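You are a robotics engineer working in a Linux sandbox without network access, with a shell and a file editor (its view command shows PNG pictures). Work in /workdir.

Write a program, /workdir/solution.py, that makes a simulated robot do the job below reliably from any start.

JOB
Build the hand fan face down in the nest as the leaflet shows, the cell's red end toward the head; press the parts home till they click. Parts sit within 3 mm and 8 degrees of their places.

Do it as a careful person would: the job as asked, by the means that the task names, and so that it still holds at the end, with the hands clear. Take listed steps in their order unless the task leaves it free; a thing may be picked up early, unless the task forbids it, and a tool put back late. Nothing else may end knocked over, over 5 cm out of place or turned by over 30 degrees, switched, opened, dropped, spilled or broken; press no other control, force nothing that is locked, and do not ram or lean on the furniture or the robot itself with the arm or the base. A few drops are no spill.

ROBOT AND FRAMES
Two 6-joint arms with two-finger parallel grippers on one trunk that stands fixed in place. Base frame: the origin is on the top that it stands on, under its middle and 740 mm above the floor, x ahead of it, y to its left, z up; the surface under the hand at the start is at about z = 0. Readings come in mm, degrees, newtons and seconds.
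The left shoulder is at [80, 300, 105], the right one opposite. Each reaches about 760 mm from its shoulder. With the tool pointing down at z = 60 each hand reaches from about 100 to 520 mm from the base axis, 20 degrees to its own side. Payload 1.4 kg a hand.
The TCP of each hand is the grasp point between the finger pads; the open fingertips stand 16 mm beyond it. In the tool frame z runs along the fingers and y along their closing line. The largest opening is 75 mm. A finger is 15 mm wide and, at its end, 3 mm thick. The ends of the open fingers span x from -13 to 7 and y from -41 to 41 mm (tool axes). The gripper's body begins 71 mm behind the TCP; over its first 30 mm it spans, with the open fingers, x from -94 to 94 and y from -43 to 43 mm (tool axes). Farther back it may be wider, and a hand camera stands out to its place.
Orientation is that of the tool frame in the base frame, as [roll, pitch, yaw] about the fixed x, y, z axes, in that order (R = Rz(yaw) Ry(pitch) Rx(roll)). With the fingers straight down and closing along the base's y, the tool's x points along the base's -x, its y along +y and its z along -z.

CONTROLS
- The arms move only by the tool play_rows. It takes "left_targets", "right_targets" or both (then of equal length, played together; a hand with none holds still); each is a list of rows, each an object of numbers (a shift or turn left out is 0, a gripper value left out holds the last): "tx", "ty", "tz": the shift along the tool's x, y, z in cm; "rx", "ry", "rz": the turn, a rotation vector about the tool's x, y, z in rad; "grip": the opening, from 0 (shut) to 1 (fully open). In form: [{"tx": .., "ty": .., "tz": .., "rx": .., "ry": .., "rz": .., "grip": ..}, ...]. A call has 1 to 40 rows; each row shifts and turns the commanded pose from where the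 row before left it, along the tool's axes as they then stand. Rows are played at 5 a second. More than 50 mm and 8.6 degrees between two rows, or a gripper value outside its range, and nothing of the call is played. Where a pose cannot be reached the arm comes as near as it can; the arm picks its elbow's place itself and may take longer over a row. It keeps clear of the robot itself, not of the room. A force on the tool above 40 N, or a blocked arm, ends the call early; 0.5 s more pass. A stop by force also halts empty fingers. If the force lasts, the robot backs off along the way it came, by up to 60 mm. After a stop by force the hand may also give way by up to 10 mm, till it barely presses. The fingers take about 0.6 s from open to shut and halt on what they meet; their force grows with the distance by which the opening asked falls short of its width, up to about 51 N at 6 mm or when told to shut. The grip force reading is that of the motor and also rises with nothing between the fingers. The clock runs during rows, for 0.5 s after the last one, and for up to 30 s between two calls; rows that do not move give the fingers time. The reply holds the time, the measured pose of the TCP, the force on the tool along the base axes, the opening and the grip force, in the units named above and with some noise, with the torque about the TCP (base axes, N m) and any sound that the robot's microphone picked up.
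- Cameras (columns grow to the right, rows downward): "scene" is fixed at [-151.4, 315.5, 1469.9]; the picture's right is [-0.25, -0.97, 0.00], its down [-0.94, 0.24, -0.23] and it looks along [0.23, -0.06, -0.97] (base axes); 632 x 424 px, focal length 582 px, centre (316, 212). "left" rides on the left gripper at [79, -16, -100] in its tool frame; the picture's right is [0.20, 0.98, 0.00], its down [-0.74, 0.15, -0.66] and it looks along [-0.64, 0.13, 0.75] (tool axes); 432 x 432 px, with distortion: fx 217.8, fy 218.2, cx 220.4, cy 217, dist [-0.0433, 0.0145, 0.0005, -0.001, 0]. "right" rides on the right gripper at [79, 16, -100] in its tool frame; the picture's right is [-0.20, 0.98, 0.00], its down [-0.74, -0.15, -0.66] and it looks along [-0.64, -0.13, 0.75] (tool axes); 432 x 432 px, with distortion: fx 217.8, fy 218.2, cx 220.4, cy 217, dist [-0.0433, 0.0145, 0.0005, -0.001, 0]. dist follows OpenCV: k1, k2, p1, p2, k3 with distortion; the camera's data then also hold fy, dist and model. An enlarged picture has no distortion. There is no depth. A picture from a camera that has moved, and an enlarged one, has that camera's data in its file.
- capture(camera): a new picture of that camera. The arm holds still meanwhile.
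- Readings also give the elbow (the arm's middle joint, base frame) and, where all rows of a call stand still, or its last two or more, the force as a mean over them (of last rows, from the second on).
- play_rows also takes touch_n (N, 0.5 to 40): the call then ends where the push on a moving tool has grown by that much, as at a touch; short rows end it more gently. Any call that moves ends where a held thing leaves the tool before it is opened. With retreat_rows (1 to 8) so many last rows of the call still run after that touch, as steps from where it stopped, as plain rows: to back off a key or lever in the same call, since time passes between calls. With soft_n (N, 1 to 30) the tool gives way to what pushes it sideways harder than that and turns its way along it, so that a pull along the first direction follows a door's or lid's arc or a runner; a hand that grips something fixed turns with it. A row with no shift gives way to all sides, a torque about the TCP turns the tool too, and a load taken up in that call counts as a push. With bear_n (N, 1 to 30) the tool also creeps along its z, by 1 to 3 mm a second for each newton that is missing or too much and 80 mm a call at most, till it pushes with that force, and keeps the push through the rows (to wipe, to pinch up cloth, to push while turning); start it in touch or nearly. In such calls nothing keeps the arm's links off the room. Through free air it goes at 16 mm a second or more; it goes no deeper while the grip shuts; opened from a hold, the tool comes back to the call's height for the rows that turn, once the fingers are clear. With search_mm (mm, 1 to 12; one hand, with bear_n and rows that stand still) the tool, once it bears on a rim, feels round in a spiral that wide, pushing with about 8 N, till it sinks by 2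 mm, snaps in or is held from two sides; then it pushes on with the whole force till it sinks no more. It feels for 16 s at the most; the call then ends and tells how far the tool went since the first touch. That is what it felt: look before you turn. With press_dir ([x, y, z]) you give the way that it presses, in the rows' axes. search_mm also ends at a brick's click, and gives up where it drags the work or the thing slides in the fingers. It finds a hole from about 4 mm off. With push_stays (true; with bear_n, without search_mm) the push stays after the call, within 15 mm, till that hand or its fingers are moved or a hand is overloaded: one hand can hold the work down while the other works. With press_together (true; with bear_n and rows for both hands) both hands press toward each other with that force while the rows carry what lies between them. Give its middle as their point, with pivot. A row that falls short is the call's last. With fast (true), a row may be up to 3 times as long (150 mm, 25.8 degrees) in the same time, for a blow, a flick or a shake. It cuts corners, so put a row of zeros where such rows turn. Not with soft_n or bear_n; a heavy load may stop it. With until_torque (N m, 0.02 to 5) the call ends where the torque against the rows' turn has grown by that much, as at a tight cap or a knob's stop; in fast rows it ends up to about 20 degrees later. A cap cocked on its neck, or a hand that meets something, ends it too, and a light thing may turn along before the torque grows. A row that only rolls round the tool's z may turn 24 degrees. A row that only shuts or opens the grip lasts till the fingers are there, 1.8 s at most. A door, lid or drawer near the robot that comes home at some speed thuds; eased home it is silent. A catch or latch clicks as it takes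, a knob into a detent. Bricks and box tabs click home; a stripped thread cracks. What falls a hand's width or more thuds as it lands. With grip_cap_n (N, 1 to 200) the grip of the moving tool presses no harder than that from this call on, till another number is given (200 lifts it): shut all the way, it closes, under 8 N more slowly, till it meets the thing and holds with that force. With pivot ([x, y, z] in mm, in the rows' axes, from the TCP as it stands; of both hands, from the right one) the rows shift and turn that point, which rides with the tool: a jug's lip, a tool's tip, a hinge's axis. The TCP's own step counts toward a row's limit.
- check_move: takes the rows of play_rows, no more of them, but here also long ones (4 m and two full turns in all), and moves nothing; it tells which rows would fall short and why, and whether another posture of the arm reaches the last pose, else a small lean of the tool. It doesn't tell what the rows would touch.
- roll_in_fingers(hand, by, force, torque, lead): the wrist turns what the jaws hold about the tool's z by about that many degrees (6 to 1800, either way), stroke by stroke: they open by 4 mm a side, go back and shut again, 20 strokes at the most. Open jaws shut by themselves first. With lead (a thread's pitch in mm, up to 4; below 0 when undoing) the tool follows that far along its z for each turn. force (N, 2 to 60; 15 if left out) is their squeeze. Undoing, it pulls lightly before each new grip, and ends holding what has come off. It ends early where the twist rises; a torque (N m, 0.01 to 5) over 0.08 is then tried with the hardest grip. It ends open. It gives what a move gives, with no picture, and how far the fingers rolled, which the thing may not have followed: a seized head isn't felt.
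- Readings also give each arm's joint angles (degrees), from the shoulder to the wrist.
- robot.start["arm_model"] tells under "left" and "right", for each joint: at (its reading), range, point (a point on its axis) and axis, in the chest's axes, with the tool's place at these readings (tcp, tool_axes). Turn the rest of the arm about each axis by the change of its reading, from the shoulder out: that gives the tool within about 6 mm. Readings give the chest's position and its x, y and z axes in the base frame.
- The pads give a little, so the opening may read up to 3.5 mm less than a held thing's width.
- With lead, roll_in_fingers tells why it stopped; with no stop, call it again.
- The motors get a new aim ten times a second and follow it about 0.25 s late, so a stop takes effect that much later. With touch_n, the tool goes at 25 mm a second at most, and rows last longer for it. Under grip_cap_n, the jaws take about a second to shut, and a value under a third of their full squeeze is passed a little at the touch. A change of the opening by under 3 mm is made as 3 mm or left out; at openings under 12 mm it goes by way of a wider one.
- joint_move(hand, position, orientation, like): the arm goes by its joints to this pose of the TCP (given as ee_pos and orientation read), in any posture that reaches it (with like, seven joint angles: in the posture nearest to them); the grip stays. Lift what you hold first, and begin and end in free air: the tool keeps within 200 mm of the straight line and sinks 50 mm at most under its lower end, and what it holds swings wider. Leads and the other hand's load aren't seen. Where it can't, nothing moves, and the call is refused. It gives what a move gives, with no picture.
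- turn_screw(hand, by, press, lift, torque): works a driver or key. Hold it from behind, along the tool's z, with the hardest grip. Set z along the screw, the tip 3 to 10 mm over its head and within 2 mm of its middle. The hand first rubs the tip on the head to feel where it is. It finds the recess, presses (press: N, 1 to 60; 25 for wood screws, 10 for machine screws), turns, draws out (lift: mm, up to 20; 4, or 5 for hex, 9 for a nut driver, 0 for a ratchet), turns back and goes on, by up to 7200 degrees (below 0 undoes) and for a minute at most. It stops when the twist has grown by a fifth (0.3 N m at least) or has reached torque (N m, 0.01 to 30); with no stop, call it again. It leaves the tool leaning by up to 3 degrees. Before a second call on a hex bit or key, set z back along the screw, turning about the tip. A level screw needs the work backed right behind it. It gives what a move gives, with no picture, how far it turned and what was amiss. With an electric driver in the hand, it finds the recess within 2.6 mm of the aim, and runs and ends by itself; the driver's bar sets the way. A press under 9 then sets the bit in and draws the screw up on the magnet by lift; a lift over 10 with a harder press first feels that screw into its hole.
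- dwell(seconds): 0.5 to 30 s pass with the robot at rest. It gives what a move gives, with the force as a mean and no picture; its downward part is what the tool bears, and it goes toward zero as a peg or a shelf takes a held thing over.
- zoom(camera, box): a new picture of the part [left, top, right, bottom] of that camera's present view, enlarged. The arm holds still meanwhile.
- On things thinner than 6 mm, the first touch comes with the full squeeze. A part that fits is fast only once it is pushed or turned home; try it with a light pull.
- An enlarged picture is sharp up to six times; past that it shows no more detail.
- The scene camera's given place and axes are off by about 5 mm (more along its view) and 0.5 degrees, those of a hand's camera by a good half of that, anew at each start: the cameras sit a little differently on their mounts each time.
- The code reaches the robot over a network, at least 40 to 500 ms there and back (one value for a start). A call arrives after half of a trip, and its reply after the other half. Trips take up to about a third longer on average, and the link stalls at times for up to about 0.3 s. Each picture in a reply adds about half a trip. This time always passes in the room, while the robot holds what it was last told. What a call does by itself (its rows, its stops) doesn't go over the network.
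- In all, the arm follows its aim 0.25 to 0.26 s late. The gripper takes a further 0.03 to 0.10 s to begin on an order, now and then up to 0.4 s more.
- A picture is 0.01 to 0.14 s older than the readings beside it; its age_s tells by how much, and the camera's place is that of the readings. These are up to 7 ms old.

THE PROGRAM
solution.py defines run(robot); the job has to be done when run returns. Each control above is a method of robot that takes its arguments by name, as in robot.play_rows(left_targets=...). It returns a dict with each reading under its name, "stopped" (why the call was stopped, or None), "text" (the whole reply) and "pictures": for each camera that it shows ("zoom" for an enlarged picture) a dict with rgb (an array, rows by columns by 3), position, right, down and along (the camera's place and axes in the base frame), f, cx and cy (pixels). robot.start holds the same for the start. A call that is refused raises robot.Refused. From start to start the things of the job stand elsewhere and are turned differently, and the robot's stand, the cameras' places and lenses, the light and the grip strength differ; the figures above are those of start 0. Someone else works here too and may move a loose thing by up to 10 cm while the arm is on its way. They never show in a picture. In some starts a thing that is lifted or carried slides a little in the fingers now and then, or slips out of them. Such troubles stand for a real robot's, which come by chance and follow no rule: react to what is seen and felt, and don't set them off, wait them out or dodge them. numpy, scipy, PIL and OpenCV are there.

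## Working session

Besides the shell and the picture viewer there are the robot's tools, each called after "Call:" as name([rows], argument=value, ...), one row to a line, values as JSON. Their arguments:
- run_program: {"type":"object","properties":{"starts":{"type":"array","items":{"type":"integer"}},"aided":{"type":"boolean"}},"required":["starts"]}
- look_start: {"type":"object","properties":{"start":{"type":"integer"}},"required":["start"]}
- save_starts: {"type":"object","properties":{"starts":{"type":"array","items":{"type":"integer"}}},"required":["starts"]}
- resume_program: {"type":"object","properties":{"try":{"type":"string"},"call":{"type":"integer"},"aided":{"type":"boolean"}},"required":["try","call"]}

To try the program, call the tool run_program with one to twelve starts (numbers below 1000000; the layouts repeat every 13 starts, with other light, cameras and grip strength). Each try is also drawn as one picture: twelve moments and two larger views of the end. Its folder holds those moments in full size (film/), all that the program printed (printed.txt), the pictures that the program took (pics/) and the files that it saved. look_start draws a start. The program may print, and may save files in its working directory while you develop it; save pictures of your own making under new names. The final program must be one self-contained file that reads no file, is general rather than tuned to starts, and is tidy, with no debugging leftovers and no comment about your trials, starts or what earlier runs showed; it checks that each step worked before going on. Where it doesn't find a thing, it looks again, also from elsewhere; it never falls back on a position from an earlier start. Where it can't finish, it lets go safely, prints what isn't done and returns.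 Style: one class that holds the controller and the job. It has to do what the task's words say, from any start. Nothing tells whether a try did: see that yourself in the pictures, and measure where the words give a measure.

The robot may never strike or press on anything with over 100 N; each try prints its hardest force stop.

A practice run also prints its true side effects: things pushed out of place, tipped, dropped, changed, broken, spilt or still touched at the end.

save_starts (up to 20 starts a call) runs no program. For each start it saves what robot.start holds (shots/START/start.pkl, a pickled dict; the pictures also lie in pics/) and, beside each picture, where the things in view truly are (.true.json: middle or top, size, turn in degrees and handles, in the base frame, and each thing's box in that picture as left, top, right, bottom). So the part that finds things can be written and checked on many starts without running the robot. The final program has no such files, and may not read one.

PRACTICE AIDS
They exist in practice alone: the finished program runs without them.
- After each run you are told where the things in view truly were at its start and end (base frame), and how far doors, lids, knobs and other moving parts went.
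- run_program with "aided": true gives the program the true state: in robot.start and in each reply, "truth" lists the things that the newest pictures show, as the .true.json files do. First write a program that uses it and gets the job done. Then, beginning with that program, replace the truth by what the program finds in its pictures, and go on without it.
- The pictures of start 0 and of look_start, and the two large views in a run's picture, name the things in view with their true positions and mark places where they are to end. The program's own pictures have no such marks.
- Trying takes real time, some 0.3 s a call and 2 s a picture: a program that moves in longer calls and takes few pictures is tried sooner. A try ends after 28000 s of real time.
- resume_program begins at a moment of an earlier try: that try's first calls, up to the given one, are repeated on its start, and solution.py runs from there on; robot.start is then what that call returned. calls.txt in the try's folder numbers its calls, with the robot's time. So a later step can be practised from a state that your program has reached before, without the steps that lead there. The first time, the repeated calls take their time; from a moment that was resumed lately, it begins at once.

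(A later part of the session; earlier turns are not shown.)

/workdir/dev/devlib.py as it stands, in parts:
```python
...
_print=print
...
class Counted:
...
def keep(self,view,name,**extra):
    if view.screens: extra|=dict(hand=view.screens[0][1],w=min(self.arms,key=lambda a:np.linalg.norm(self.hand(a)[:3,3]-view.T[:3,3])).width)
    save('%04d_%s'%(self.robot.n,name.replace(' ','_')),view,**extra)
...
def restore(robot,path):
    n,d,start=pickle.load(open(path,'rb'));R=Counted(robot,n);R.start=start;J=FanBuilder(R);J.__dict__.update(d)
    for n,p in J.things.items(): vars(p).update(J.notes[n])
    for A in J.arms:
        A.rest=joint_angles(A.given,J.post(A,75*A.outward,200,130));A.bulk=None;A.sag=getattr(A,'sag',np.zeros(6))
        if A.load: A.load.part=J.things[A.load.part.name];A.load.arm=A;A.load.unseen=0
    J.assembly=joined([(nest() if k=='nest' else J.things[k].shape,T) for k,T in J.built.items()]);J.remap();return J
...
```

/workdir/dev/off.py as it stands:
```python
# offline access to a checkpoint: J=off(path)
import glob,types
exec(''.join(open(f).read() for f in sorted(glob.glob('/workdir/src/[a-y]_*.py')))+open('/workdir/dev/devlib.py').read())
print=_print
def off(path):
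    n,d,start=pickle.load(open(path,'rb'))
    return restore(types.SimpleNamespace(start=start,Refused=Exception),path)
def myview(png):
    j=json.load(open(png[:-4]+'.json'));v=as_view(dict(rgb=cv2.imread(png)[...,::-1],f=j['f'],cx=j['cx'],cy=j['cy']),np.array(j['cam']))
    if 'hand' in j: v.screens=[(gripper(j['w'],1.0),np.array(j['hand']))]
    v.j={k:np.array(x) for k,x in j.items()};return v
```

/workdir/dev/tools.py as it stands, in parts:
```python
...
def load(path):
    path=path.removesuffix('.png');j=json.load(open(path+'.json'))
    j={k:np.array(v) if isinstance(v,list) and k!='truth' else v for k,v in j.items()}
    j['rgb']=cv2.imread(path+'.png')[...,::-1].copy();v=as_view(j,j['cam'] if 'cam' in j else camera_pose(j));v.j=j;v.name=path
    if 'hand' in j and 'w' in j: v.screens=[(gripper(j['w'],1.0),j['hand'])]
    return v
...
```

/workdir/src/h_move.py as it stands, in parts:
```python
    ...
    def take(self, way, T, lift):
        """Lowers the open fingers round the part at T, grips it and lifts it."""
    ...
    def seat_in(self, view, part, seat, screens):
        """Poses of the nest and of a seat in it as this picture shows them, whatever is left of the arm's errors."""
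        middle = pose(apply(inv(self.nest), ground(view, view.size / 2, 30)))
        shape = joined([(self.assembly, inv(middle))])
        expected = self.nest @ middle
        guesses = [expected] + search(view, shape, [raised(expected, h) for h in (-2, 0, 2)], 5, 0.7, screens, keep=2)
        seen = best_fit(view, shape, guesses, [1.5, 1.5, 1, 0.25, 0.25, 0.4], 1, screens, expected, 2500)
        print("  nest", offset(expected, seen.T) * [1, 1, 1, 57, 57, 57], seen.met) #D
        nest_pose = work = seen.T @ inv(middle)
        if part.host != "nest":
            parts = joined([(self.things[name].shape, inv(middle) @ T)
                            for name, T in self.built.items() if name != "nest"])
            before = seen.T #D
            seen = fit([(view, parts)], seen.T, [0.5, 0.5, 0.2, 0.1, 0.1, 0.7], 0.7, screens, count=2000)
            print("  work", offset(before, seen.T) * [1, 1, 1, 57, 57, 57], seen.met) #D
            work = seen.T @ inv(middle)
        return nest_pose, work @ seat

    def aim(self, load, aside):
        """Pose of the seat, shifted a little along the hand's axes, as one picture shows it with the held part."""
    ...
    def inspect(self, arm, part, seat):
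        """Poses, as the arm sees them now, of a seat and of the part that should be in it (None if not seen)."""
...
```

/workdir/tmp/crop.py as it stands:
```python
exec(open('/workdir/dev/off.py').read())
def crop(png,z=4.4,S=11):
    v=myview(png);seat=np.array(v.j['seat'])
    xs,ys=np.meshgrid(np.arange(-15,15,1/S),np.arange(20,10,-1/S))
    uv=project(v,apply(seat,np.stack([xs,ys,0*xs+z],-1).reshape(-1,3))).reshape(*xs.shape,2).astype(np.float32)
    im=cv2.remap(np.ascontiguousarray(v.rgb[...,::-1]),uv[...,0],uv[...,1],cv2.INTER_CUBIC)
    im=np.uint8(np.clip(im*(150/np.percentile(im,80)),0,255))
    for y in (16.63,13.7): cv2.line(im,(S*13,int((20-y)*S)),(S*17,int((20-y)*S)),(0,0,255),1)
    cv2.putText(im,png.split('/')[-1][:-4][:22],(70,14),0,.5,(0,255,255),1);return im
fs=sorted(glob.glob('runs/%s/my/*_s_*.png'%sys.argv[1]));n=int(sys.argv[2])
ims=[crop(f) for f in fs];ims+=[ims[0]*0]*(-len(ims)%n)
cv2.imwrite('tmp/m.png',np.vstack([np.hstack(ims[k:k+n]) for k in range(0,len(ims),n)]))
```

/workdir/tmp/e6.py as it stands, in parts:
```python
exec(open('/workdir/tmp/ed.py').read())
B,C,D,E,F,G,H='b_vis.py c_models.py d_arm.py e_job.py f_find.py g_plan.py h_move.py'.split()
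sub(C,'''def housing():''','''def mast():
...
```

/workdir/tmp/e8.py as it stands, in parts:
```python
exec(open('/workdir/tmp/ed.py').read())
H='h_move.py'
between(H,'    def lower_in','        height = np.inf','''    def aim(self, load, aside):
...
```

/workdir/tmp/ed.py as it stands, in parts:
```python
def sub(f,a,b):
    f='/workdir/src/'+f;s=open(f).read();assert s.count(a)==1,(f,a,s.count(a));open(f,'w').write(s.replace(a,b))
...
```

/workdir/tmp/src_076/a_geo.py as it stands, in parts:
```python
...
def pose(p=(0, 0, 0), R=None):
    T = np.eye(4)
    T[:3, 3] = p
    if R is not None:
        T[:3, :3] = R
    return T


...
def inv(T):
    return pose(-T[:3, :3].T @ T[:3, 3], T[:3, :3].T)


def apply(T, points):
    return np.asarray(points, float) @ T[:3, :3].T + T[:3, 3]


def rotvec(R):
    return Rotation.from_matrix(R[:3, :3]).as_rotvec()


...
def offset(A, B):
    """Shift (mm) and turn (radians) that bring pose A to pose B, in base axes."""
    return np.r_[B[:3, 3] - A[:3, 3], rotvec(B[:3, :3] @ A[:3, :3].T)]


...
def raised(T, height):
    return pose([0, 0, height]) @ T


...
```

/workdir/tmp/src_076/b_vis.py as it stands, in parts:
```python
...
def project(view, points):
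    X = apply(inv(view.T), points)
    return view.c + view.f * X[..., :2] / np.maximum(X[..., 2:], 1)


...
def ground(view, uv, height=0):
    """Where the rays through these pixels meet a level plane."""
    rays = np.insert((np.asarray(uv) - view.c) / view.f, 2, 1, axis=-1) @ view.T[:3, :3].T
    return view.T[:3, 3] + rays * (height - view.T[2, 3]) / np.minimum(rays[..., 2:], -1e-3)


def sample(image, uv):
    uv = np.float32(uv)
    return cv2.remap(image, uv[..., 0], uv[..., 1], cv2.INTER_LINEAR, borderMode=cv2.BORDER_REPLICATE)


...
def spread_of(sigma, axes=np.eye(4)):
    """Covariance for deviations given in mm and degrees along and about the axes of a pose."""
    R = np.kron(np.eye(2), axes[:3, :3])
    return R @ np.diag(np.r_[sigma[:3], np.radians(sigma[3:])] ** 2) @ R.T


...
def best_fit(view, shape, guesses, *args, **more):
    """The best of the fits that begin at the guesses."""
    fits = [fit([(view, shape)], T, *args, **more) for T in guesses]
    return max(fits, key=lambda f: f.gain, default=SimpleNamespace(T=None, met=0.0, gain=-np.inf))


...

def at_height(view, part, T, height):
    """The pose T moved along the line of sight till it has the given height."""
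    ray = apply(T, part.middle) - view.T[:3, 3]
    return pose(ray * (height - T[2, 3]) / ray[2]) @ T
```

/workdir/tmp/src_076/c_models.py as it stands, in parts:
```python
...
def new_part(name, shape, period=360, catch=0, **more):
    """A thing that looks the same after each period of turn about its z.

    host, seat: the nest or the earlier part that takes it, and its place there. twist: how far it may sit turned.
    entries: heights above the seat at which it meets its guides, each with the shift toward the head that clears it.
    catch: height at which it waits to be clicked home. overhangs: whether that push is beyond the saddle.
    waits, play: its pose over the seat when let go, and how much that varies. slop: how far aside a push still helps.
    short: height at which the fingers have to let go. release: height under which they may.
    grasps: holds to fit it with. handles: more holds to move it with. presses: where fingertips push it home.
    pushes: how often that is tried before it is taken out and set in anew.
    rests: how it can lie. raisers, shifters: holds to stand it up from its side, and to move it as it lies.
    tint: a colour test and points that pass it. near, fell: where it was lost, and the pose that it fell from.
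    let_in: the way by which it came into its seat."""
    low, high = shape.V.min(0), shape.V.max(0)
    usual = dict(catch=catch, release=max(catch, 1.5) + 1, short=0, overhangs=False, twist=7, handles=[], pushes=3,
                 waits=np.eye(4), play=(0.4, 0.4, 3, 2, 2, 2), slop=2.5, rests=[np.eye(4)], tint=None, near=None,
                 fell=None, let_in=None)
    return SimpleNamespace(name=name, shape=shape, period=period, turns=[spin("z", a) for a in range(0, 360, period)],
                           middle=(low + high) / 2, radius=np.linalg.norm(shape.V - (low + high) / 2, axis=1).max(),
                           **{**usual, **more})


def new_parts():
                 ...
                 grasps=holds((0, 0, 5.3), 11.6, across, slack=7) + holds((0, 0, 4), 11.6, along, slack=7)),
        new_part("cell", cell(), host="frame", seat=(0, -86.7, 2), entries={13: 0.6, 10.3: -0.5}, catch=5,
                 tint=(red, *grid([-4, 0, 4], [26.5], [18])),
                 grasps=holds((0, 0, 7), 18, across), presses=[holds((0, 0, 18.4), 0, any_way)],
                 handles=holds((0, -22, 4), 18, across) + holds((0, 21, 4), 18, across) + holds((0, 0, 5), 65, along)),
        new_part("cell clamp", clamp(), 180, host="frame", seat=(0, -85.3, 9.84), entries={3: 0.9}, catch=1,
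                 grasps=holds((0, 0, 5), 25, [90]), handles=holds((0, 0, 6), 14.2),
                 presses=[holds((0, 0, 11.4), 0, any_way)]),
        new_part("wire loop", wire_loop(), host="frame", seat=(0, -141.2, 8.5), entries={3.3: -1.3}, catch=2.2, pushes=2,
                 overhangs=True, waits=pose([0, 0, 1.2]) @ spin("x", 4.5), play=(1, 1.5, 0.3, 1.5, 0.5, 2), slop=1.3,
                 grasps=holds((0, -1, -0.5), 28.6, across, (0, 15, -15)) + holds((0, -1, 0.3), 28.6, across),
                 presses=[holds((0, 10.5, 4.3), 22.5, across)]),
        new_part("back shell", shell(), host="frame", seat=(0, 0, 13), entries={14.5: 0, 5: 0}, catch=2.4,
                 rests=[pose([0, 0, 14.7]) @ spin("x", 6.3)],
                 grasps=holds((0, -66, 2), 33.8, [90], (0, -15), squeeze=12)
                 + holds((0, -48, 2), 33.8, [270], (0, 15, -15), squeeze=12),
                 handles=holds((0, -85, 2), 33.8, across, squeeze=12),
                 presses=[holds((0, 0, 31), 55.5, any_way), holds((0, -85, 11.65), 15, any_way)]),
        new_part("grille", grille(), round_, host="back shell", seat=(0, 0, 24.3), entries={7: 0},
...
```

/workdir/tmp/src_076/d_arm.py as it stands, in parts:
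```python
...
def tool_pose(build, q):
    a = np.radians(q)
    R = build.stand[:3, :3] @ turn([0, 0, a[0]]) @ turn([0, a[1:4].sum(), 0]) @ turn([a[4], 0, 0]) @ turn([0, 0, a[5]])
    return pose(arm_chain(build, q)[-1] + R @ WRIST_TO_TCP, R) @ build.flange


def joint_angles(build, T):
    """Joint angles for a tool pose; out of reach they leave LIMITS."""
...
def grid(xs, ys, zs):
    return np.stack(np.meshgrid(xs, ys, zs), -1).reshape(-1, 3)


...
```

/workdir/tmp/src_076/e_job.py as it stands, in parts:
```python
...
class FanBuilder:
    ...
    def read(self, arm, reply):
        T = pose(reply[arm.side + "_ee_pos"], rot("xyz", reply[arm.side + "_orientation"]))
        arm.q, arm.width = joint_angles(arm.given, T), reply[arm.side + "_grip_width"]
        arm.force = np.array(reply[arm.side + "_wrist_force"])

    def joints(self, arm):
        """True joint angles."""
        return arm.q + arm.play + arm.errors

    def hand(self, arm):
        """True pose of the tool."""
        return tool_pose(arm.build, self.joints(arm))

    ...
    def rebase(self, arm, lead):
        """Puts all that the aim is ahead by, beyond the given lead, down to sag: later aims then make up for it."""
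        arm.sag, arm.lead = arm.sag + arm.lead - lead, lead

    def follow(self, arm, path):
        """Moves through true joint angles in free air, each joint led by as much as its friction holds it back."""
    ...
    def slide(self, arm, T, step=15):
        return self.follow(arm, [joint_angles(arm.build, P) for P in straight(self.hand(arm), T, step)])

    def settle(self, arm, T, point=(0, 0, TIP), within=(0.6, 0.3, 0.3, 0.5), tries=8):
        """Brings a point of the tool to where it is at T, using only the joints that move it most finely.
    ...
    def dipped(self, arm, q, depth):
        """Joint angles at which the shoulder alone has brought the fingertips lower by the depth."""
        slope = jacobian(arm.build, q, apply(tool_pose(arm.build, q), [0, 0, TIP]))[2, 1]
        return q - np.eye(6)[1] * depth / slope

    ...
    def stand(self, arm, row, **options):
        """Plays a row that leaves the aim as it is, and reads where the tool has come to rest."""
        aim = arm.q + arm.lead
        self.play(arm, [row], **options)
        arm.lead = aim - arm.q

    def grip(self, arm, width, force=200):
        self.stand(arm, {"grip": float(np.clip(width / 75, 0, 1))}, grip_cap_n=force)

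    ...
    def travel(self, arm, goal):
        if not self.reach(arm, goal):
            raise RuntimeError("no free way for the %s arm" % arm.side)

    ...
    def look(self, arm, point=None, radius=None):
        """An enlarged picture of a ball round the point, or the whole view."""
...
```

```bash
cd /workdir; cat tmp/ed.py; sed -n '/^def grid/,/^def /p' src/*.py | head; python3 - <<'E'
exec(open('tmp/ed.py').read())
sub('b_vis.py','''def at_height(view''','''def dark_band(view, T, width):
    """How far along the y of a pose a dark band of the given width lies in the picture, within 2 mm."""
    steps, n = np.arange(-2 - width / 2, 2 + width / 2, 0.05), round(width / 0.05)
    strip = np.array([grid(np.arange(-6, 6.1, 0.4), [y], [0]) for y in steps])
    shade = sample(view.smooth, project(view, apply(T, strip))).mean((1, 2))
    slope = ndimage.gaussian_filter1d(np.log(shade + 1), 4, order=1)
    contrast = slope[n:] - slope[:-n]
    return steps[contrast.argmax()] + width / 2 if contrast.max() > 0.012 else 0


def at_height(view''')
sub('h_move.py','''        return nest_pose, work @ seat
''','''        if part.slot:
            middle, width = part.slot
            work = work @ pose([0, dark_band(view, work @ seat @ pose(middle), width), 0])
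        return nest_pose, work @ seat
''')
sub('c_models.py','''    catch: height at which''','''    slot: middle and width of the mouth of a slot across the seat, which shows best where the seat is.
    catch: height at which''')
sub('c_models.py','''fell=None, let_in=None)''','''slot=None, fell=None, let_in=None)''')
sub('c_models.py','''entries={3.3: -1.3}, catch=2.2, pushes=2,
                 overhangs=True,''','''entries={3.3: -1.3}, catch=2.2,
                 pushes=2, overhangs=True, slot=((0, 15.15, 4.3), 2.9),
                ''')
E
sed -n '/new_part("wire loop"/,/back shell/p' src/c_models.py
cat > tmp/t13.py <<'E'
exec(open('/workdir/dev/off.py').read())
print=lambda *a,**k:None
part=[p for p in new_parts() if p.name=='wire loop'][0]
cases=[]
for d in sorted(sum([glob.glob('runs/%s_start*'%b) for b in sys.argv[1:]],[])):
    L=open(d+'/log.txt').read().split('\n')
    a=next((i for i,l in enumerate(L) if l.startswith('plan wire loop')),None)
    if a is None: continue
    b=next((i for i,l in enumerate(L) if 'built wire loop' in l),len(L))
    pics=sorted(glob.glob(d+'/my/*placed_wire_loop.png'));k=-1
    for i in range(a,b):
        if L[i].startswith('  placed'): k+=1
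        if L[i].startswith('  push'):
            snap=any('snap' in x for x in L[i-3:i+3]);f=int(L[i].split()[1]);z=float(re.findall(r'\[([^]]*)\]',L[i])[0].split()[2])
            cases.append((snap,f,z,pics[k]))
res=[]
for snap,f,z,p in cases:
    if f==29 and not snap: continue
    v=myview(p);seat=v.j['seat'];seat=seat@pose([0,dark_band(v,seat@pose(part.slot[0]),2.9),0])
    usual=seat@pose([0,.6,0])@part.waits
    s=best_fit(v,part.shape,[raised(usual,h) for h in (0,2)],spread_of(part.play,seat),1,[],usual,bloom=.1)
    m=offset(np.eye(4),inv(seat)@s.T)
    pins=apply(s.T,[[-10,15.1,2],[10,15.1,2]]);ap=apply(inv(seat),ground(v,project(v,pins),seat[2,3]+4.3))[:,1]-15.15
    res.append((ap.max(),'%s %s f%d z%.1f y %.2f x %.2f z %.2f pitch %.1f yaw %.1f pins %s met %.2f %s'%(p.split('start')[1][:2],p.split('/')[-1][:4],f,z,m[1],m[0],m[2],m[3]*57,m[5]*57,ap,s.met,'SNAP' if snap else '')))
for r in sorted(res): _print(r[1])
E
python3 tmp/t13.py 055 062 076
```

```text
def sub(f,a,b):
    f='/workdir/src/'+f;s=open(f).read();assert s.count(a)==1,(f,a,s.count(a));open(f,'w').write(s.replace(a,b))
def between(f,a,b,new):
    f='/workdir/src/'+f;s=open(f).read();assert s.count(a)==1,(f,a,s.count(a));i=s.index(a);j=s.index(b,i+1) if b else len(s);open(f,'w').write(s[:i]+new+s[j:])
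def grid(xs, ys, zs):
    return np.stack(np.meshgrid(xs, ys, zs), -1).reshape(-1, 3)


def finger_points():
        new_part("wire loop", wire_loop(), host="frame", seat=(0, -141.2, 8.5), entries={3.3: -1.3}, catch=2.2,
                 pushes=2, overhangs=True, slot=((0, 15.15, 4.3), 2.9),
                 waits=pose([0, 0, 1.2]) @ spin("x", 4.5), play=(1, 1.5, 0.3, 1.5, 0.5, 2), slop=1.3,
                 grasps=holds((0, -1, -0.5), 28.6, across, (0, 15, -15)) + holds((0, -1, 0.3), 28.6, across),
                 presses=[holds((0, 10.5, 4.3), 22.5, across)]),
        new_part("back shell", shell(), host="frame", seat=(0, 0, 13), entries={14.5: 0, 5: 0}, catch=2.4,
53 0743 f14 z-2.6 y 0.25 x 0.11 z 1.17 pitch 3.6 yaw -0.4 pins [ 0.01 -0.12] met 0.31 SNAP
80 0911 f24 z-4.1 y 0.55 x 0.26 z 1.19 pitch 3.8 yaw 0.1 pins [0.24 0.29] met 0.39 SNAP
60 0872 f19 z-3.5 y 0.58 x 0.14 z 1.19 pitch 4.3 yaw 0.1 pins [0.34 0.37] met 0.48 SNAP
71 0610 f19 z-2.8 y 0.62 x 0.06 z 1.19 pitch 4.2 yaw -0.1 pins [0.4  0.35] met 0.44 SNAP
77 0662 f19 z-3.6 y 0.66 x 0.15 z 1.19 pitch 4.0 yaw 0.3 pins [0.37 0.45] met 0.42 SNAP
50 0627 f19 z-3.2 y 0.66 x -0.05 z 1.20 pitch 4.5 yaw -0.2 pins [0.49 0.42] met 0.46 SNAP
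82 0887 f19 z-4.3 y 0.71 x 0.15 z 1.19 pitch 4.3 yaw -0.1 pins [0.49 0.47] met 0.44 SNAP
74 0690 f19 z-3.4 y 0.67 x 0.04 z 1.19 pitch 5.0 yaw -0.2 pins [0.53 0.47] met 0.47 SNAP
49 0577 f19 z-2.8 y 0.81 x -0.37 z 1.20 pitch 4.0 yaw -0.1 pins [0.58 0.55] met 0.44 SNAP
68 0763 f19 z-3.7 y 0.73 x 0.27 z 1.19 pitch 4.9 yaw 0.4 pins [0.49 0.62] met 0.46 SNAP
58 0500 f19 z-3.2 y 0.82 x 0.13 z 1.20 pitch 4.5 yaw -0.1 pins [0.62 0.6 ] met 0.46 SNAP
79 0811 f19 z-3.2 y 0.77 x 0.03 z 1.20 pitch 4.1 yaw -0.6 pins [0.64 0.43] met 0.48 SNAP
57 0582 f19 z-3.2 y 0.81 x -0.14 z 1.20 pitch 4.4 yaw -0.2 pins [0.64 0.55] met 0.47 SNAP
84 0611 f19 z-3.3 y 0.71 x 0.60 z 1.19 pitch 4.4 yaw 0.9 pins [0.32 0.66] met 0.44 SNAP
81 0678 f24 z-3.4 y 0.82 x 0.40 z 1.20 pitch 4.8 yaw -0.2 pins [0.66 0.63] met 0.42 SNAP
66 0807 f19 z-3.2 y 0.83 x 0.34 z 1.20 pitch 4.9 yaw -0.1 pins [0.67 0.68] met 0.40 SNAP
72 0738 f19 z-3.0 y 0.72 x 0.21 z 1.19 pitch 4.7 yaw -1.0 pins [0.68 0.38] met 0.41 SNAP
65 0674 f19 z-3.6 y 0.77 x 0.01 z 1.19 pitch 4.9 yaw -0.6 pins [0.69 0.48] met 0.46 SNAP
55 0566 f24 z-3.2 y 0.79 x 0.41 z 1.20 pitch 4.9 yaw 0.4 pins [0.55 0.7 ] met 0.47 
50 0601 f24 z-2.5 y 0.79 x -0.02 z 1.20 pitch 4.5 yaw -1.0 pins [0.73 0.43] met 0.42 
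51 0678 f19 z-3.1 y 0.77 x -0.55 z 1.20 pitch 4.6 yaw -0.8 pins [0.73 0.42] met 0.47 SNAP
74 0664 f24 z-3.1 y 0.71 x -0.06 z 1.19 pitch 5.1 yaw -1.1 pins [0.74 0.36] met 0.45 
84 0587 f24 z-3.1 y 0.85 x 0.28 z 1.20 pitch 4.6 yaw -0.6 pins [0.74 0.58] met 0.43 
55 0594 f29 z-4.6 y 0.81 x 0.54 z 1.20 pitch 4.7 yaw 0.6 pins [0.51 0.75] met 0.48 SNAP
53 0720 f24 z-4.0 y 0.90 x 0.26 z 1.20 pitch 5.0 yaw -0.1 pins [0.76 0.74] met 0.44 
56 0767 f19 z-3.5 y 0.85 x 0.19 z 1.20 pitch 4.3 yaw -1.0 pins [0.78 0.47] met 0.37 SNAP
81 0648 f24 z-3.1 y 0.79 x 0.36 z 1.19 pitch 5.0 yaw 1.0 pins [0.45 0.8 ] met 0.44 
69 0702 f14 z-3.5 y 0.98 x 1.28 z 1.19 pitch 4.8 yaw -0.2 pins [0.8  0.79] met 0.45 SNAP
67 0729 f24 z-4.0 y 0.96 x 0.29 z 1.20 pitch 5.0 yaw -0.1 pins [0.8  0.81] met 0.49 
63 0652 f19 z-3.8 y 0.89 x 0.18 z 1.20 pitch 5.1 yaw -0.5 pins [0.82 0.66] met 0.49 SNAP
61 0736 f19 z-3.0 y 0.88 x 0.20 z 1.20 pitch 5.3 yaw 0.3 pins [0.68 0.82] met 0.51 SNAP
68 0658 f24 z-2.1 y 0.95 x 0.36 z 1.21 pitch 5.2 yaw 0.3 pins [0.75 0.86] met 0.51 
73 0678 f19 z-2.9 y 0.91 x -0.00 z 1.20 pitch 5.0 yaw -0.6 pins [0.86 0.64] met 0.49 SNAP
67 0745 f19 z-2.8 y 0.85 x 0.12 z 1.20 pitch 4.9 yaw -1.2 pins [0.89 0.48] met 0.45 SNAP
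59 0582 f19 z-3.2 y 0.96 x 0.25 z 1.20 pitch 4.9 yaw -0.6 pins [0.91 0.7 ] met 0.49 SNAP
78 0792 f24 z-4.0 y 0.86 x -0.44 z 1.20 pitch 4.8 yaw -1.4 pins [0.91 0.46] met 0.45 SNAP
76 0875 f24 z-1.9 y 0.94 x 0.20 z 1.20 pitch 5.2 yaw 0.6 pins [0.65 0.92] met 0.47 
62 0818 f24 z-3.5 y 1.08 x 0.32 z 1.20 pitch 5.0 yaw -0.0 pins [0.92 0.93] met 0.51 SNAP
76 0788 f24 z-2.2 y 0.99 x 0.15 z 1.20 pitch 5.1 yaw 0.4 pins [0.74 0.93] met 0.47 
79 0784 f24 z-3.5 y 1.00 x 0.01 z 1.20 pitch 4.9 yaw -0.7 pins [0.95 0.7 ] met 0.50 
53 0620 f24 z-2.3 y 0.97 x 0.46 z 1.20 pitch 5.1 yaw 0.8 pins [0.69 0.96] met 0.47 
70 0699 f24 z-1.8 y 1.12 x 0.19 z 1.20 pitch 4.9 yaw 0.1 pins [0.92 1.  ] met 0.48 
70 0806 f19 z-3.4 y 1.00 x -0.29 z 1.20 pitch 5.0 yaw -1.0 pins [1.01 0.67] met 0.45 SNAP
76 0963 f24 z-2.6 y 0.90 x -0.33 z 1.20 pitch 5.2 yaw -1.5 pins [1.02 0.5 ] met 0.51 
76 0695 f24 z-2.8 y 0.95 x 0.07 z 1.20 pitch 5.3 yaw -1.3 pins [1.02 0.57] met 0.52 
60 0665 f24 z-3.5 y 1.00 x -0.06 z 1.20 pitch 5.0 yaw -1.2 pins [1.05 0.64] met 0.51 
54 0597 f24 z-3.2 y 1.13 x 0.15 z 1.20 pitch 5.4 yaw -0.6 pins [1.11 0.91] met 0.47 SNAP
60 0766 f24 z-2.9 y 0.97 x -0.39 z 1.21 pitch 4.7 yaw -2.0 pins [1.13 0.43] met 0.52 
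83 0694 f24 z-2.8 y 1.03 x -0.70 z 1.21 pitch 5.0 yaw -1.5 pins [1.13 0.62] met 0.48 
61 0631 f24 z-2.3 y 0.97 x -0.15 z 1.20 pitch 5.3 yaw -1.7 pins [1.14 0.53] met 0.48 
75 0704 f24 z-2.5 y 1.13 x 0.79 z 1.20 pitch 4.9 yaw 0.9 pins [0.78 1.14] met 0.48 
76 1147 f24 z-2.1 y 1.03 x -0.39 z 1.21 pitch 5.3 yaw -2.2 pins [1.27 0.5 ] met 0.52 
56 0659 f24 z-3.6 y 1.02 x -0.52 z 1.21 pitch 4.7 yaw -2.5 pins [1.29 0.36] met 0.49 
78 0701 f24 z-2.5 y 1.09 x -0.26 z 1.21 pitch 5.1 yaw -2.0 pins [1.3  0.58] met 0.51 
76 1049 f24 z-2.3 y 1.02 x -0.54 z 1.20 pitch 5.3 yaw -3.2 pins [1.44 0.27] met 0.53 
```

```bash
cd /workdir; cat > tmp/t14.py <<'E'
exec(open('/workdir/dev/off.py').read())
print=lambda *a,**k:None
part=[p for p in new_parts() if p.name=='wire loop'][0]
vec=lambda l,k=0:np.array([float(x) for x in re.findall(r'\[([^]]*)\]',l)[k].split()])
def pins(v,seat,usual,sig):
    seat=seat@pose([0,dark_band(v,seat@pose(part.slot[0]),2.9),0])
    usual=usual(seat)
    s=best_fit(v,part.shape,[usual,raised(usual,1.5),raised(usual,-1.5)],spread_of(sig,seat),1,[],usual,bloom=.1)
    return apply(inv(seat),ground(v,project(v,apply(s.T,[[-10,15.1,2],[10,15.1,2]])),seat[2,3]+4.3))[:,1]-15.15,s.met,apply(inv(seat),v.T[:3,3])
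res=[]
for d in sorted(sum([glob.glob('runs/%s_start*'%b) for b in sys.argv[1:]],[])):
    L=open(d+'/log.txt').read().split('\n')
    a=next((i for i,l in enumerate(L) if l.startswith('plan wire loop')),None)
    if a is None: continue
    b=next((i for i,l in enumerate(L) if 'built wire loop' in l),len(L))
    P=sorted(glob.glob(d+'/my/*placed_wire_loop.png'));W=sorted(glob.glob(d+'/my/*lowered_wire_loop.png'));k=w=-1;fresh=False;slid=0
    for i in range(a,b):
        l=L[i]
        if l.startswith('  start'): st=vec(l);dp=vec(l,1);slid=0
        if l.startswith('  slid'): slid+=1
        if l.startswith('  lowered'): w+=1;fresh=True;low=vec(l);f=vec(l,1)
        if l.startswith('  relaxed'): rl=vec(l);rf=vec(l,1)
        if l.startswith('  placed'):
            k+=1
            if not fresh: continue
            fresh=False
            v=myview(W[w]);g,m,cam=pins(v,v.j['seat'],lambda s:v.j['part'],(1,1.5,1,1,1,2));p=(15-cam[1])/(cam[2]-4)
            v=myview(P[k]);r,m2,_=pins(v,v.j['seat'],lambda s:s@pose([0,.6,0])@part.waits,part.play)
            if m2<.3: continue
            res.append((r.max(),'%s %s p%.2f dip %s slid %d low %s f %s relaxed %s %s | grip %s -> %s'%(d[-2:],P[k][-24:-21],p,dp[1:],slid,low[1:],f[[0,2]],rl[1:],rf[[0,2]],g,r)))
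np.set_printoptions(precision=1)
for r in sorted(res): _print(r[1])
E
sed -i 's/^res=\[\]/res=[];np.set_printoptions(precision=1,floatmode="fixed",sign=" ")/' tmp/t14.py; python3 tmp/t14.py 055 062 076
```

```text
Traceback (most recent call last):
  File "/workdir/tmp/t14.py", line 30, in <module>
    res.append((r.max(),'%s %s p%.2f dip %s slid %d low %s f %s relaxed %s %s | grip %s -> %s'%(d[-2:],P[k][-24:-21],p,dp[1:],slid,low[1:],f[[0,2]],rl[1:],rf[[0,2]],g,r)))
                                                                                                                                                    ^^
NameError: name 'rl' is not defined. Did you mean: 're'?
```

```bash
cd /workdir; sed -i 's/k=w=-1;fresh=False;slid=0/k=w=-1;fresh=False;slid=0;rl=rf=np.zeros(3)/' tmp/t14.py; python3 tmp/t14.py 055 062 076
```

```text
76 301 p0.45 dip [-2.9  3.2] slid 1 low [-2.0  3.0] f [ 0.7  5.4] relaxed [-3.0  3.9] [ 0.4  0.6] | grip [-2.3 -2.3] -> [-2.5 -2.6]
80 911 p0.48 dip [-1.1  2.1] slid 0 low [-1.1  2.1] f [ 0.2  1.6] relaxed [-1.1  2.1] [ 1.1  1.2] | grip [-0.2 -0.4] -> [ 0.2  0.3]
60 872 p0.83 dip [-1.0  2.7] slid 0 low [-1.0  2.7] f [-0.5  2.6] relaxed [ 0.0  0.0] [ 0.0  0.0] | grip [ 0.2  0.1] -> [ 0.3  0.4]
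71 610 p0.84 dip [-0.4  2.3] slid 0 low [-0.4  2.3] f [-0.7  2.7] relaxed [-0.2  2.5] [-0.7  0.7] | grip [ 0.3  0.1] -> [ 0.4  0.3]
77 662 p0.46 dip [-1.0  2.9] slid 0 low [-1.0  2.9] f [-0.9  3.3] relaxed [-1.4  3.1] [-0.4  1.1] | grip [ 0.2  0.4] -> [ 0.4  0.4]
82 887 p0.84 dip [-0.0  2.7] slid 0 low [-0.0  2.7] f [ 1.2  2.0] relaxed [-0.4  2.9] [ 0.6  0.8] | grip [ 0.4  0.5] -> [ 0.5  0.5]
49 577 p0.75 dip [-0.3  2.5] slid 0 low [-0.3  2.5] f [-0.5  0.4] relaxed [ 0.0  0.0] [ 0.0  0.0] | grip [ 0.9  0.7] -> [ 0.6  0.6]
68 763 p0.81 dip [-1.2  2.1] slid 0 low [-1.2  2.1] f [-0.3  3.4] relaxed [-1.0  2.4] [ 0.9  2.7] | grip [-0.2  0.1] -> [ 0.5  0.6]
58 500 p0.81 dip [-1.3  1.9] slid 0 low [-1.3  1.9] f [ 0.0  2.5] relaxed [ 0.0  0.0] [ 0.0  0.0] | grip [-0.3 -0.5] -> [ 0.6  0.6]
57 582 p0.82 dip [-0.3  1.7] slid 0 low [-0.3  1.7] f [-0.7  3.0] relaxed [ 0.0  0.0] [ 0.0  0.0] | grip [-0.2 -0.3] -> [ 0.6  0.5]
66 807 p0.49 dip [-1.2  2.7] slid 0 low [-1.2  2.7] f [-0.5  2.7] relaxed [-1.4  2.8] [-1.0  0.8] | grip [ 0.4  0.2] -> [ 0.7  0.7]
72 738 p0.47 dip [-0.8  2.1] slid 0 low [-0.8  2.1] f [-0.5  3.1] relaxed [-0.8  2.3] [-0.2  1.1] | grip [ 0.1  0.1] -> [ 0.7  0.4]
65 674 p0.76 dip [-1.4  3.2] slid 1 low [-1.3  2.8] f [ 0.0  6.5] relaxed [-1.3  3.5] [ 0.1  1.6] | grip [ 0.4  0.2] -> [ 0.7  0.5]
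55 566 p0.74 dip [-1.1  3.1] slid 1 low [-1.3  2.7] f [ 0.0  6.6] relaxed [ 0.0  0.0] [ 0.0  0.0] | grip [-0.3  0.1] -> [ 0.6  0.7]
50 601 p0.47 dip [-0.9  2.1] slid 0 low [-0.9  2.1] f [-0.9  2.0] relaxed [ 0.0  0.0] [ 0.0  0.0] | grip [-0.1 -0.4] -> [ 0.7  0.4]
51 678 p0.47 dip [-0.9  2.6] slid 0 low [-0.9  2.6] f [ 0.2  2.8] relaxed [ 0.0  0.0] [ 0.0  0.0] | grip [ 0.1  0.1] -> [ 0.7  0.4]
74 664 p0.77 dip [-1.2  2.7] slid 0 low [-1.2  2.7] f [-0.8  5.2] relaxed [-1.1  3.1] [-0.8  2.4] | grip [ 0.3  0.5] -> [ 0.7  0.4]
84 587 p0.82 dip [-0.5  2.8] slid 0 low [-0.5  2.8] f [-0.2  3.9] relaxed [-0.2  3.0] [ 0.1  2.1] | grip [ 0.6  0.6] -> [ 0.7  0.6]
53 720 p0.46 dip [-1.4  3.3] slid 1 low [-1.3  2.9] f [ 0.2  5.7] relaxed [ 0.0  0.0] [ 0.0  0.0] | grip [-2.3 -1.7] -> [ 0.8  0.7]
56 767 p0.80 dip [-0.5  2.9] slid 1 low [-0.4  2.9] f [-0.6  3.6] relaxed [ 0.0  0.0] [ 0.0  0.0] | grip [ 0.6  0.9] -> [ 0.8  0.5]
81 648 p0.83 dip [-1.6  2.7] slid 0 low [-1.6  2.7] f [-0.3  2.9] relaxed [-1.4  2.9] [ 0.5  1.6] | grip [ 0.2  0.1] -> [ 0.5  0.8]
69 702 p0.86 dip [-0.6  2.8] slid 0 low [-0.6  2.8] f [ 0.2  0.2] relaxed [-0.1  2.7] [ 0.1 -0.1] | grip [ 0.8  0.8] -> [ 0.8  0.8]
67 729 p0.48 dip [-0.7  2.2] slid 0 low [-0.7  2.2] f [ 0.1  3.5] relaxed [-0.5  2.4] [ 0.6  1.5] | grip [ 0.2 -0.2] -> [ 0.8  0.8]
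63 652 p0.52 dip [-1.0  2.4] slid 0 low [-1.0  2.4] f [-0.1  2.8] relaxed [-0.8  2.8] [ 0.4  1.1] | grip [ 0.2 -0.0] -> [ 0.8  0.7]
61 736 p0.81 dip [-1.7  3.0] slid 1 low [-1.0  2.8] f [-1.6  5.0] relaxed [-1.3  3.2] [-0.4  0.6] | grip [-0.1 -0.0] -> [ 0.7  0.8]
68 658 p0.80 dip [-2.2  2.3] slid 0 low [-2.2  2.3] f [-0.9  5.5] relaxed [-2.2  2.9] [-0.6  3.3] | grip [-2.3 -2.5] -> [ 0.8  0.9]
73 678 p0.51 dip [-0.8  2.7] slid 0 low [-0.8  2.7] f [-0.5  3.5] relaxed [-0.8  3.0] [-0.2  1.8] | grip [ 0.1 -0.3] -> [ 0.9  0.6]
59 582 p0.48 dip [-1.0  1.9] slid 0 low [-1.0  1.9] f [-0.6  2.8] relaxed [ 0.0  0.0] [ 0.0  0.0] | grip [ 0.1 -0.1] -> [ 0.9  0.7]
78 792 p0.84 dip [-1.2  3.0] slid 1 low [-0.9  2.2] f [-1.0  6.2] relaxed [-0.7  2.8] [ 1.0  2.6] | grip [ 0.5  0.5] -> [ 0.9  0.5]
76 875 p0.42 dip [-0.7  2.6] slid 0 low [-0.7  2.6] f [-0.3  3.4] relaxed [-0.2  2.9] [-0.3  0.8] | grip [-0.0 -0.1] -> [ 0.7  0.9]
62 818 p0.47 dip [-1.4  3.5] slid 1 low [-1.7  3.1] f [-0.3  5.5] relaxed [-1.7  3.6] [ 0.4  0.9] | grip [ 0.2  0.1] -> [ 0.9  0.9]
76 788 p0.42 dip [-1.1  3.2] slid 1 low [-1.6  2.9] f [-0.2  6.1] relaxed [-1.9  3.7] [ 0.5  2.4] | grip [-0.7 -0.7] -> [ 0.7  0.9]
79 784 p0.49 dip [-0.8  1.6] slid 0 low [-0.8  1.6] f [-0.7  2.8] relaxed [-0.6  1.8] [ 0.0  0.7] | grip [-0.3 -0.5] -> [ 1.0  0.7]
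53 620 p0.45 dip [-0.1  1.7] slid 0 low [-0.1  1.7] f [-1.3  3.0] relaxed [ 0.0  0.0] [ 0.0  0.0] | grip [ 0.1 -0.1] -> [ 0.7  1.0]
70 699 p0.76 dip [-0.6  2.5] slid 0 low [-0.6  2.5] f [ 1.3  2.7] relaxed [-0.2  2.6] [-0.1  0.5] | grip [ 0.6  0.4] -> [ 0.9  1.0]
70 806 p0.78 dip [-1.2  2.5] slid 0 low [-1.2  2.5] f [-0.7  4.0] relaxed [-0.7  2.9] [ 0.4  1.2] | grip [ 0.5  0.5] -> [ 1.0  0.7]
76 963 p0.43 dip [-0.4  2.6] slid 0 low [-0.4  2.6] f [-1.4  0.7] relaxed [-0.4  2.9] [ 0.7 -1.3] | grip [-0.3 -0.1] -> [ 1.0  0.5]
76 695 p0.44 dip [-1.2  3.0] slid 1 low [-1.3  3.0] f [ 1.0  4.6] relaxed [-1.4  3.4] [ 0.6  2.5] | grip [ 0.3 -0.1] -> [ 1.0  0.6]
60 665 p0.81 dip [-0.5  2.2] slid 0 low [-0.5  2.2] f [-0.7  4.0] relaxed [ 0.0  0.0] [ 0.0  0.0] | grip [ 0.4  0.2] -> [ 1.1  0.6]
54 597 p0.48 dip [-0.6  3.5] slid 1 low [-1.2  3.2] f [ 0.5  5.4] relaxed [ 0.0  0.0] [ 0.0  0.0] | grip [ 0.4 -0.1] -> [ 1.1  0.9]
60 766 p0.86 dip [-1.2  2.8] slid 0 low [-1.2  2.8] f [-0.7  4.6] relaxed [ 0.0  0.0] [ 0.0  0.0] | grip [ 0.3  0.9] -> [ 1.1  0.4]
83 694 p0.83 dip [-1.4  1.9] slid 0 low [-1.4  1.9] f [-1.0  1.0] relaxed [-1.1  1.9] [-0.4 -0.2] | grip [-0.2 -0.3] -> [ 1.1  0.6]
61 631 p0.82 dip [-1.3  3.0] slid 1 low [-1.3  2.7] f [-0.8  4.5] relaxed [-1.0  3.0] [ 1.0  3.4] | grip [ 0.2  0.5] -> [ 1.1  0.5]
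75 704 p0.50 dip [-0.8  2.9] slid 1 low [-1.2  2.5] f [ 0.1  3.6] relaxed [-1.1  2.6] [ 0.4  1.3] | grip [ 0.2 -0.0] -> [ 0.8  1.1]
76 147 p0.45 dip [-1.3  3.2] slid 1 low [-1.2  3.2] f [ 0.0  4.5] relaxed [-1.1  3.9] [ 0.2  1.1] | grip [ 0.2 -0.4] -> [ 1.3  0.5]
56 659 p0.80 dip [-0.6  2.4] slid 0 low [-0.6  2.4] f [ 0.2  2.2] relaxed [ 0.0  0.0] [ 0.0  0.0] | grip [ 0.6  0.9] -> [ 1.3  0.4]
78 701 p0.89 dip [-2.1  2.6] slid 0 low [-2.1  2.6] f [-0.8  5.6] relaxed [-1.6  3.2] [ 1.1  1.4] | grip [-3.8 -3.8] -> [ 1.3  0.6]
76 049 p0.45 dip [-0.5  2.0] slid 0 low [-0.5  2.0] f [-1.1  1.3] relaxed [-0.3  2.1] [-1.9  0.1] | grip [ 0.5 -0.5] -> [ 1.4  0.3]
```

```bash
cd /workdir; cat > tmp/exp2.py <<'E'
Counted.most=500
def snap(J,arm,way,tag,held):
    part=way.part;S=J.nest@way.seat;v=J.look(arm,apply(S,way.part.middle),way.part.radius+20)
    nest,seat=J.seat_in(v,way.part,way.seat,[(way.part.shape,S)]);J.keep(v,'s '+tag,seat=seat)
    usual=seat@pose([0,.3,0])@(pose([0,0,2.5]) if held else part.waits)
    s=best_fit(v,part.shape,[pose(seat[:3,1]*d)@usual for d in (-2,-1,0,1)],spread_of((1,1.5,.3,1.5,.5,2),seat),1,[],usual,bloom=.1)
    ap=apply(inv(seat),ground(v,project(v,apply(s.T,[[-10,15.1,2],[10,15.1,2]])),seat[2,3]+5.5))[:,1]-15.15
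    return ap.round(2)
def lower(self,load,seat,shift,end):
    arm,part=load.arm,load.part
    above=lambda h,s=shift: pose(self.nest[:3,:3]@[0,s,h])@seat@inv(load.pose)
    before=lambda e: tool_pose(arm.build,self.dipped(arm,joint_angles(arm.build,above(e-.5)),-2.5))
    where=lambda: (inv(seat)@self.hand(arm)@load.pose)[:3,3]
    self.slide(arm,before(3.3),5);seat=self.aim(load,(0,0))
    self.settle(arm,before(3.3),load.pose[:3,3],tries=8);sag=arm.sag;w0=where()
    self.follow(arm,[self.dipped(arm,self.joints(arm),where()[2]-end)]);w1=where();f=self.nest[:3,:3].T@arm.force
    _print('shift',shift,'end',end,w1,f,'yaw %.1f'%np.degrees(rotvec(inv(seat)@self.hand(arm)@load.pose))[2],end=' ')
    return sag
def run(robot):
    J=restore(robot,'/workdir/runs/076_start76/cp_0670_over_wire_loop.pk')
    arm=[a for a in J.arms if a.load][0];way=arm.load;part=way.part=J.things['wire loop']
    for k,(shift,end,relax,cap) in enumerate([(-1.3,1.7,1,0),(-.5,1.7,1,0),(-.5,3.2,0,0),(-1.3,3.2,0,0),(-1.3,1.7,0,0),(-.5,1.7,0,0),(-.5,1.7,1,4),(-1.3,1.7,1,4),(-2,3.2,0,0),(-2,1.7,1,0)]):
        J.travel(arm, raised(J.nest @ way.seat, 12.3) @ inv(way.pose))
        sag=lower(J,way,J.aim(way,(0,0)),shift,end);o=[snap(J,arm,way,'%d low'%k,1)]
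        if relax: J.relax(arm,arm.sag-sag)
        else: J.rebase(arm,arm.lead+arm.sag-sag)
        if cap: J.grip(arm,0,cap);J.stand(arm,{})
        o.append(snap(J,arm,way,'%d relax'%k,1))
        arm.load=None;J.grip(arm,way.grasp.width+6,cap or 200);o.append(snap(J,arm,way,'%d open'%k,0))
        J.slide(arm,raised(J.hand(arm),20),8);o.append(snap(J,arm,way,'%d up'%k,0))
        _print(relax,cap,*o)
        seat,T=J.inspect(arm,part,way.seat)
        if T is None: break
        J.take(way,T,13.3)
E
./mk tmp/exp2.py
```

```text
built
```

Call:
resume_program(try="076_start76", call=670)

```text
start 76: the program ran to its end; ended at 1093 s after 328 calls; force stops 0; side effects: hf loop is still touched; picture: runs/084_start76/film.png
truly, at the start (base frame, mm): front housing middle [439.0, 216.0, 13.0], turned -7.0 degrees; round grille middle [135.0, 9.0, 6.0], turned -172.0 degrees; copper heat sink middle [246.0, 263.0, 5.0], turned -56.0 degrees; small motor middle [120.0, 234.0, 8.0], turned -175.0 degrees; small rotor middle [280.0, 344.0, 8.0], turned 137.0 degrees; bare frame middle [382.0, 417.0, 9.0], turned 7.0 degrees; driver board middle [187.0, 377.0, 19.0], turned -88.0 degrees; banded cell middle [332.0, 264.0, 9.0], turned 24.0 degrees; cell clamp middle [211.0, -151.0, 6.0], turned -110.0 degrees; wire loop middle [188.0, 327.0, 16.0], turned -88.0 degrees; open back shell middle [389.0, 43.0, 17.0], turned -13.0 degrees; trim ring middle [139.0, 114.0, 5.0], turned -117.0 degrees; carton of trim rings middle [599.0, -345.0, 55.0], turned -88.0 degrees; hand fan leaflet middle [604.0, 189.0, 133.0], turned -87.0 degrees; carton of rotors middle [593.0, -155.0, 85.0], turned -89.0 degrees; parts pallet middle [187.0, 377.0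, 8.0], turned -88.0 degrees
truly, at the end (base frame, mm): front housing middle [332.0, 175.0, 23.0], turned -90.0 degrees; round grille middle [135.0, 9.0, 6.0], turned -172.0 degrees; copper heat sink middle [332.0, 175.0, 24.0], turned -1.0 degrees; small motor middle [332.0, 175.0, 34.0], turned -17.0 degrees; small rotor middle [332.0, 175.0, 46.0], turned 132.0 degrees; bare frame middle [281.0, 175.0, 32.0], turned -90.0 degrees; driver board middle [291.0, 175.0, 37.0], turned -91.0 degrees; banded cell middle [246.0, 175.0, 34.0], turned -91.0 degrees; cell clamp middle [247.0, 175.0, 39.0], turned -90.0 degrees; wire loop middle [192.0, 174.0, 49.0], turned -92.0 degrees; open back shell middle [389.0, 43.0, 17.0], turned -13.0 degrees; trim ring middle [139.0, 114.0, 5.0], turned -117.0 degrees; parts pallet middle [187.0, 377.0, 8.0], turned -88.0 degrees; hand fan leaflet middle [604.0, 189.0, 133.0], turned -87.0 degrees
shift -1.3 end 1.7 [ 0.31 -0.76  3.14] [-1.7 -0.6  3.6] yaw -0.3 1 0 [-0.29 -0.66] [-0.27 -0.6 ] [-0.08 -0.17] [-0.07 -0.07]
shift -0.5 end 1.7 [-0.35 -0.74  3.33] [ 0.3 -1.   2.8] yaw -0.1 1 0 [-0.62 -0.48] [-0.41 -0.32] [-0.16 -0.36] [-0.06 -0.47]
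shift -0.5 end 3.2 [ 0.29 -0.47  3.34] [-0.4 -1.4 -1.1] yaw 0.4 0 0 [-0.41 -0.02] [-0.45 -0.06] [-0.27 -0.33] [-0.34 -0.29]
shift -1.3 end 3.2 [ 0.39 -1.19  3.17] [-0.2 -0.8  2.2] yaw 0.0 0 0 [-0.46 -0.38] [-0.52 -0.41] [-0.15 -0.32] [-0.03 -0.49]
shift -1.3 end 1.7 [ 0.31 -1.24  3.3 ] [-0.   0.3  4.4] yaw 0.1 0 0 [-0.35 -0.1 ] [-0.37 -0.12] [-0.22 -0.32] [-0.11 -0.55]
shift -0.5 end 1.7 [-0.47 -0.94  2.76] [-0.1 -0.1  4.8] yaw 0.3 0 0 [-0.86 -0.89] [-0.87 -0.88] [ 0.27 -0.01] [ 0.24 -0.05]
shift -0.5 end 1.7 [-0.24 -0.4   2.82] [-0.1 -0.5  2.6] yaw -0.1 1 4 [-0.69 -0.56] [-0.64 -0.54] [-0.44 -0.51] [-0.52 -0.42]
shift -1.3 end 1.7 [-0.36 -1.13  2.78] [-0.1  0.1  1.4] yaw 0.2 1 4 [-1.77 -1.78] [-1.69 -1.81] [ 0.5  -0.33] [ 0.53 -0.3 ]
shift -2 end 3.2 [ 0.2  -1.7   3.86] [-0.7 -0.3  1.1] yaw 0.3 0 0 [-2.07 -1.99] [-2.07 -2.06] [-2.35 -2.18] [-2.36 -2.23]
shift -2 end 1.7 [-0.65 -2.83  2.79] [-0.1 -0.2  3.3] yaw 0.0 1 0 [-1.99 -2.35] [-2.11 -2.39] [-1.92 -2.37] [-1.95 -2.42]
```

```bash
cd /workdir; python3 tmp/crop.py 084_start76 4
```

```text
(no output)
```

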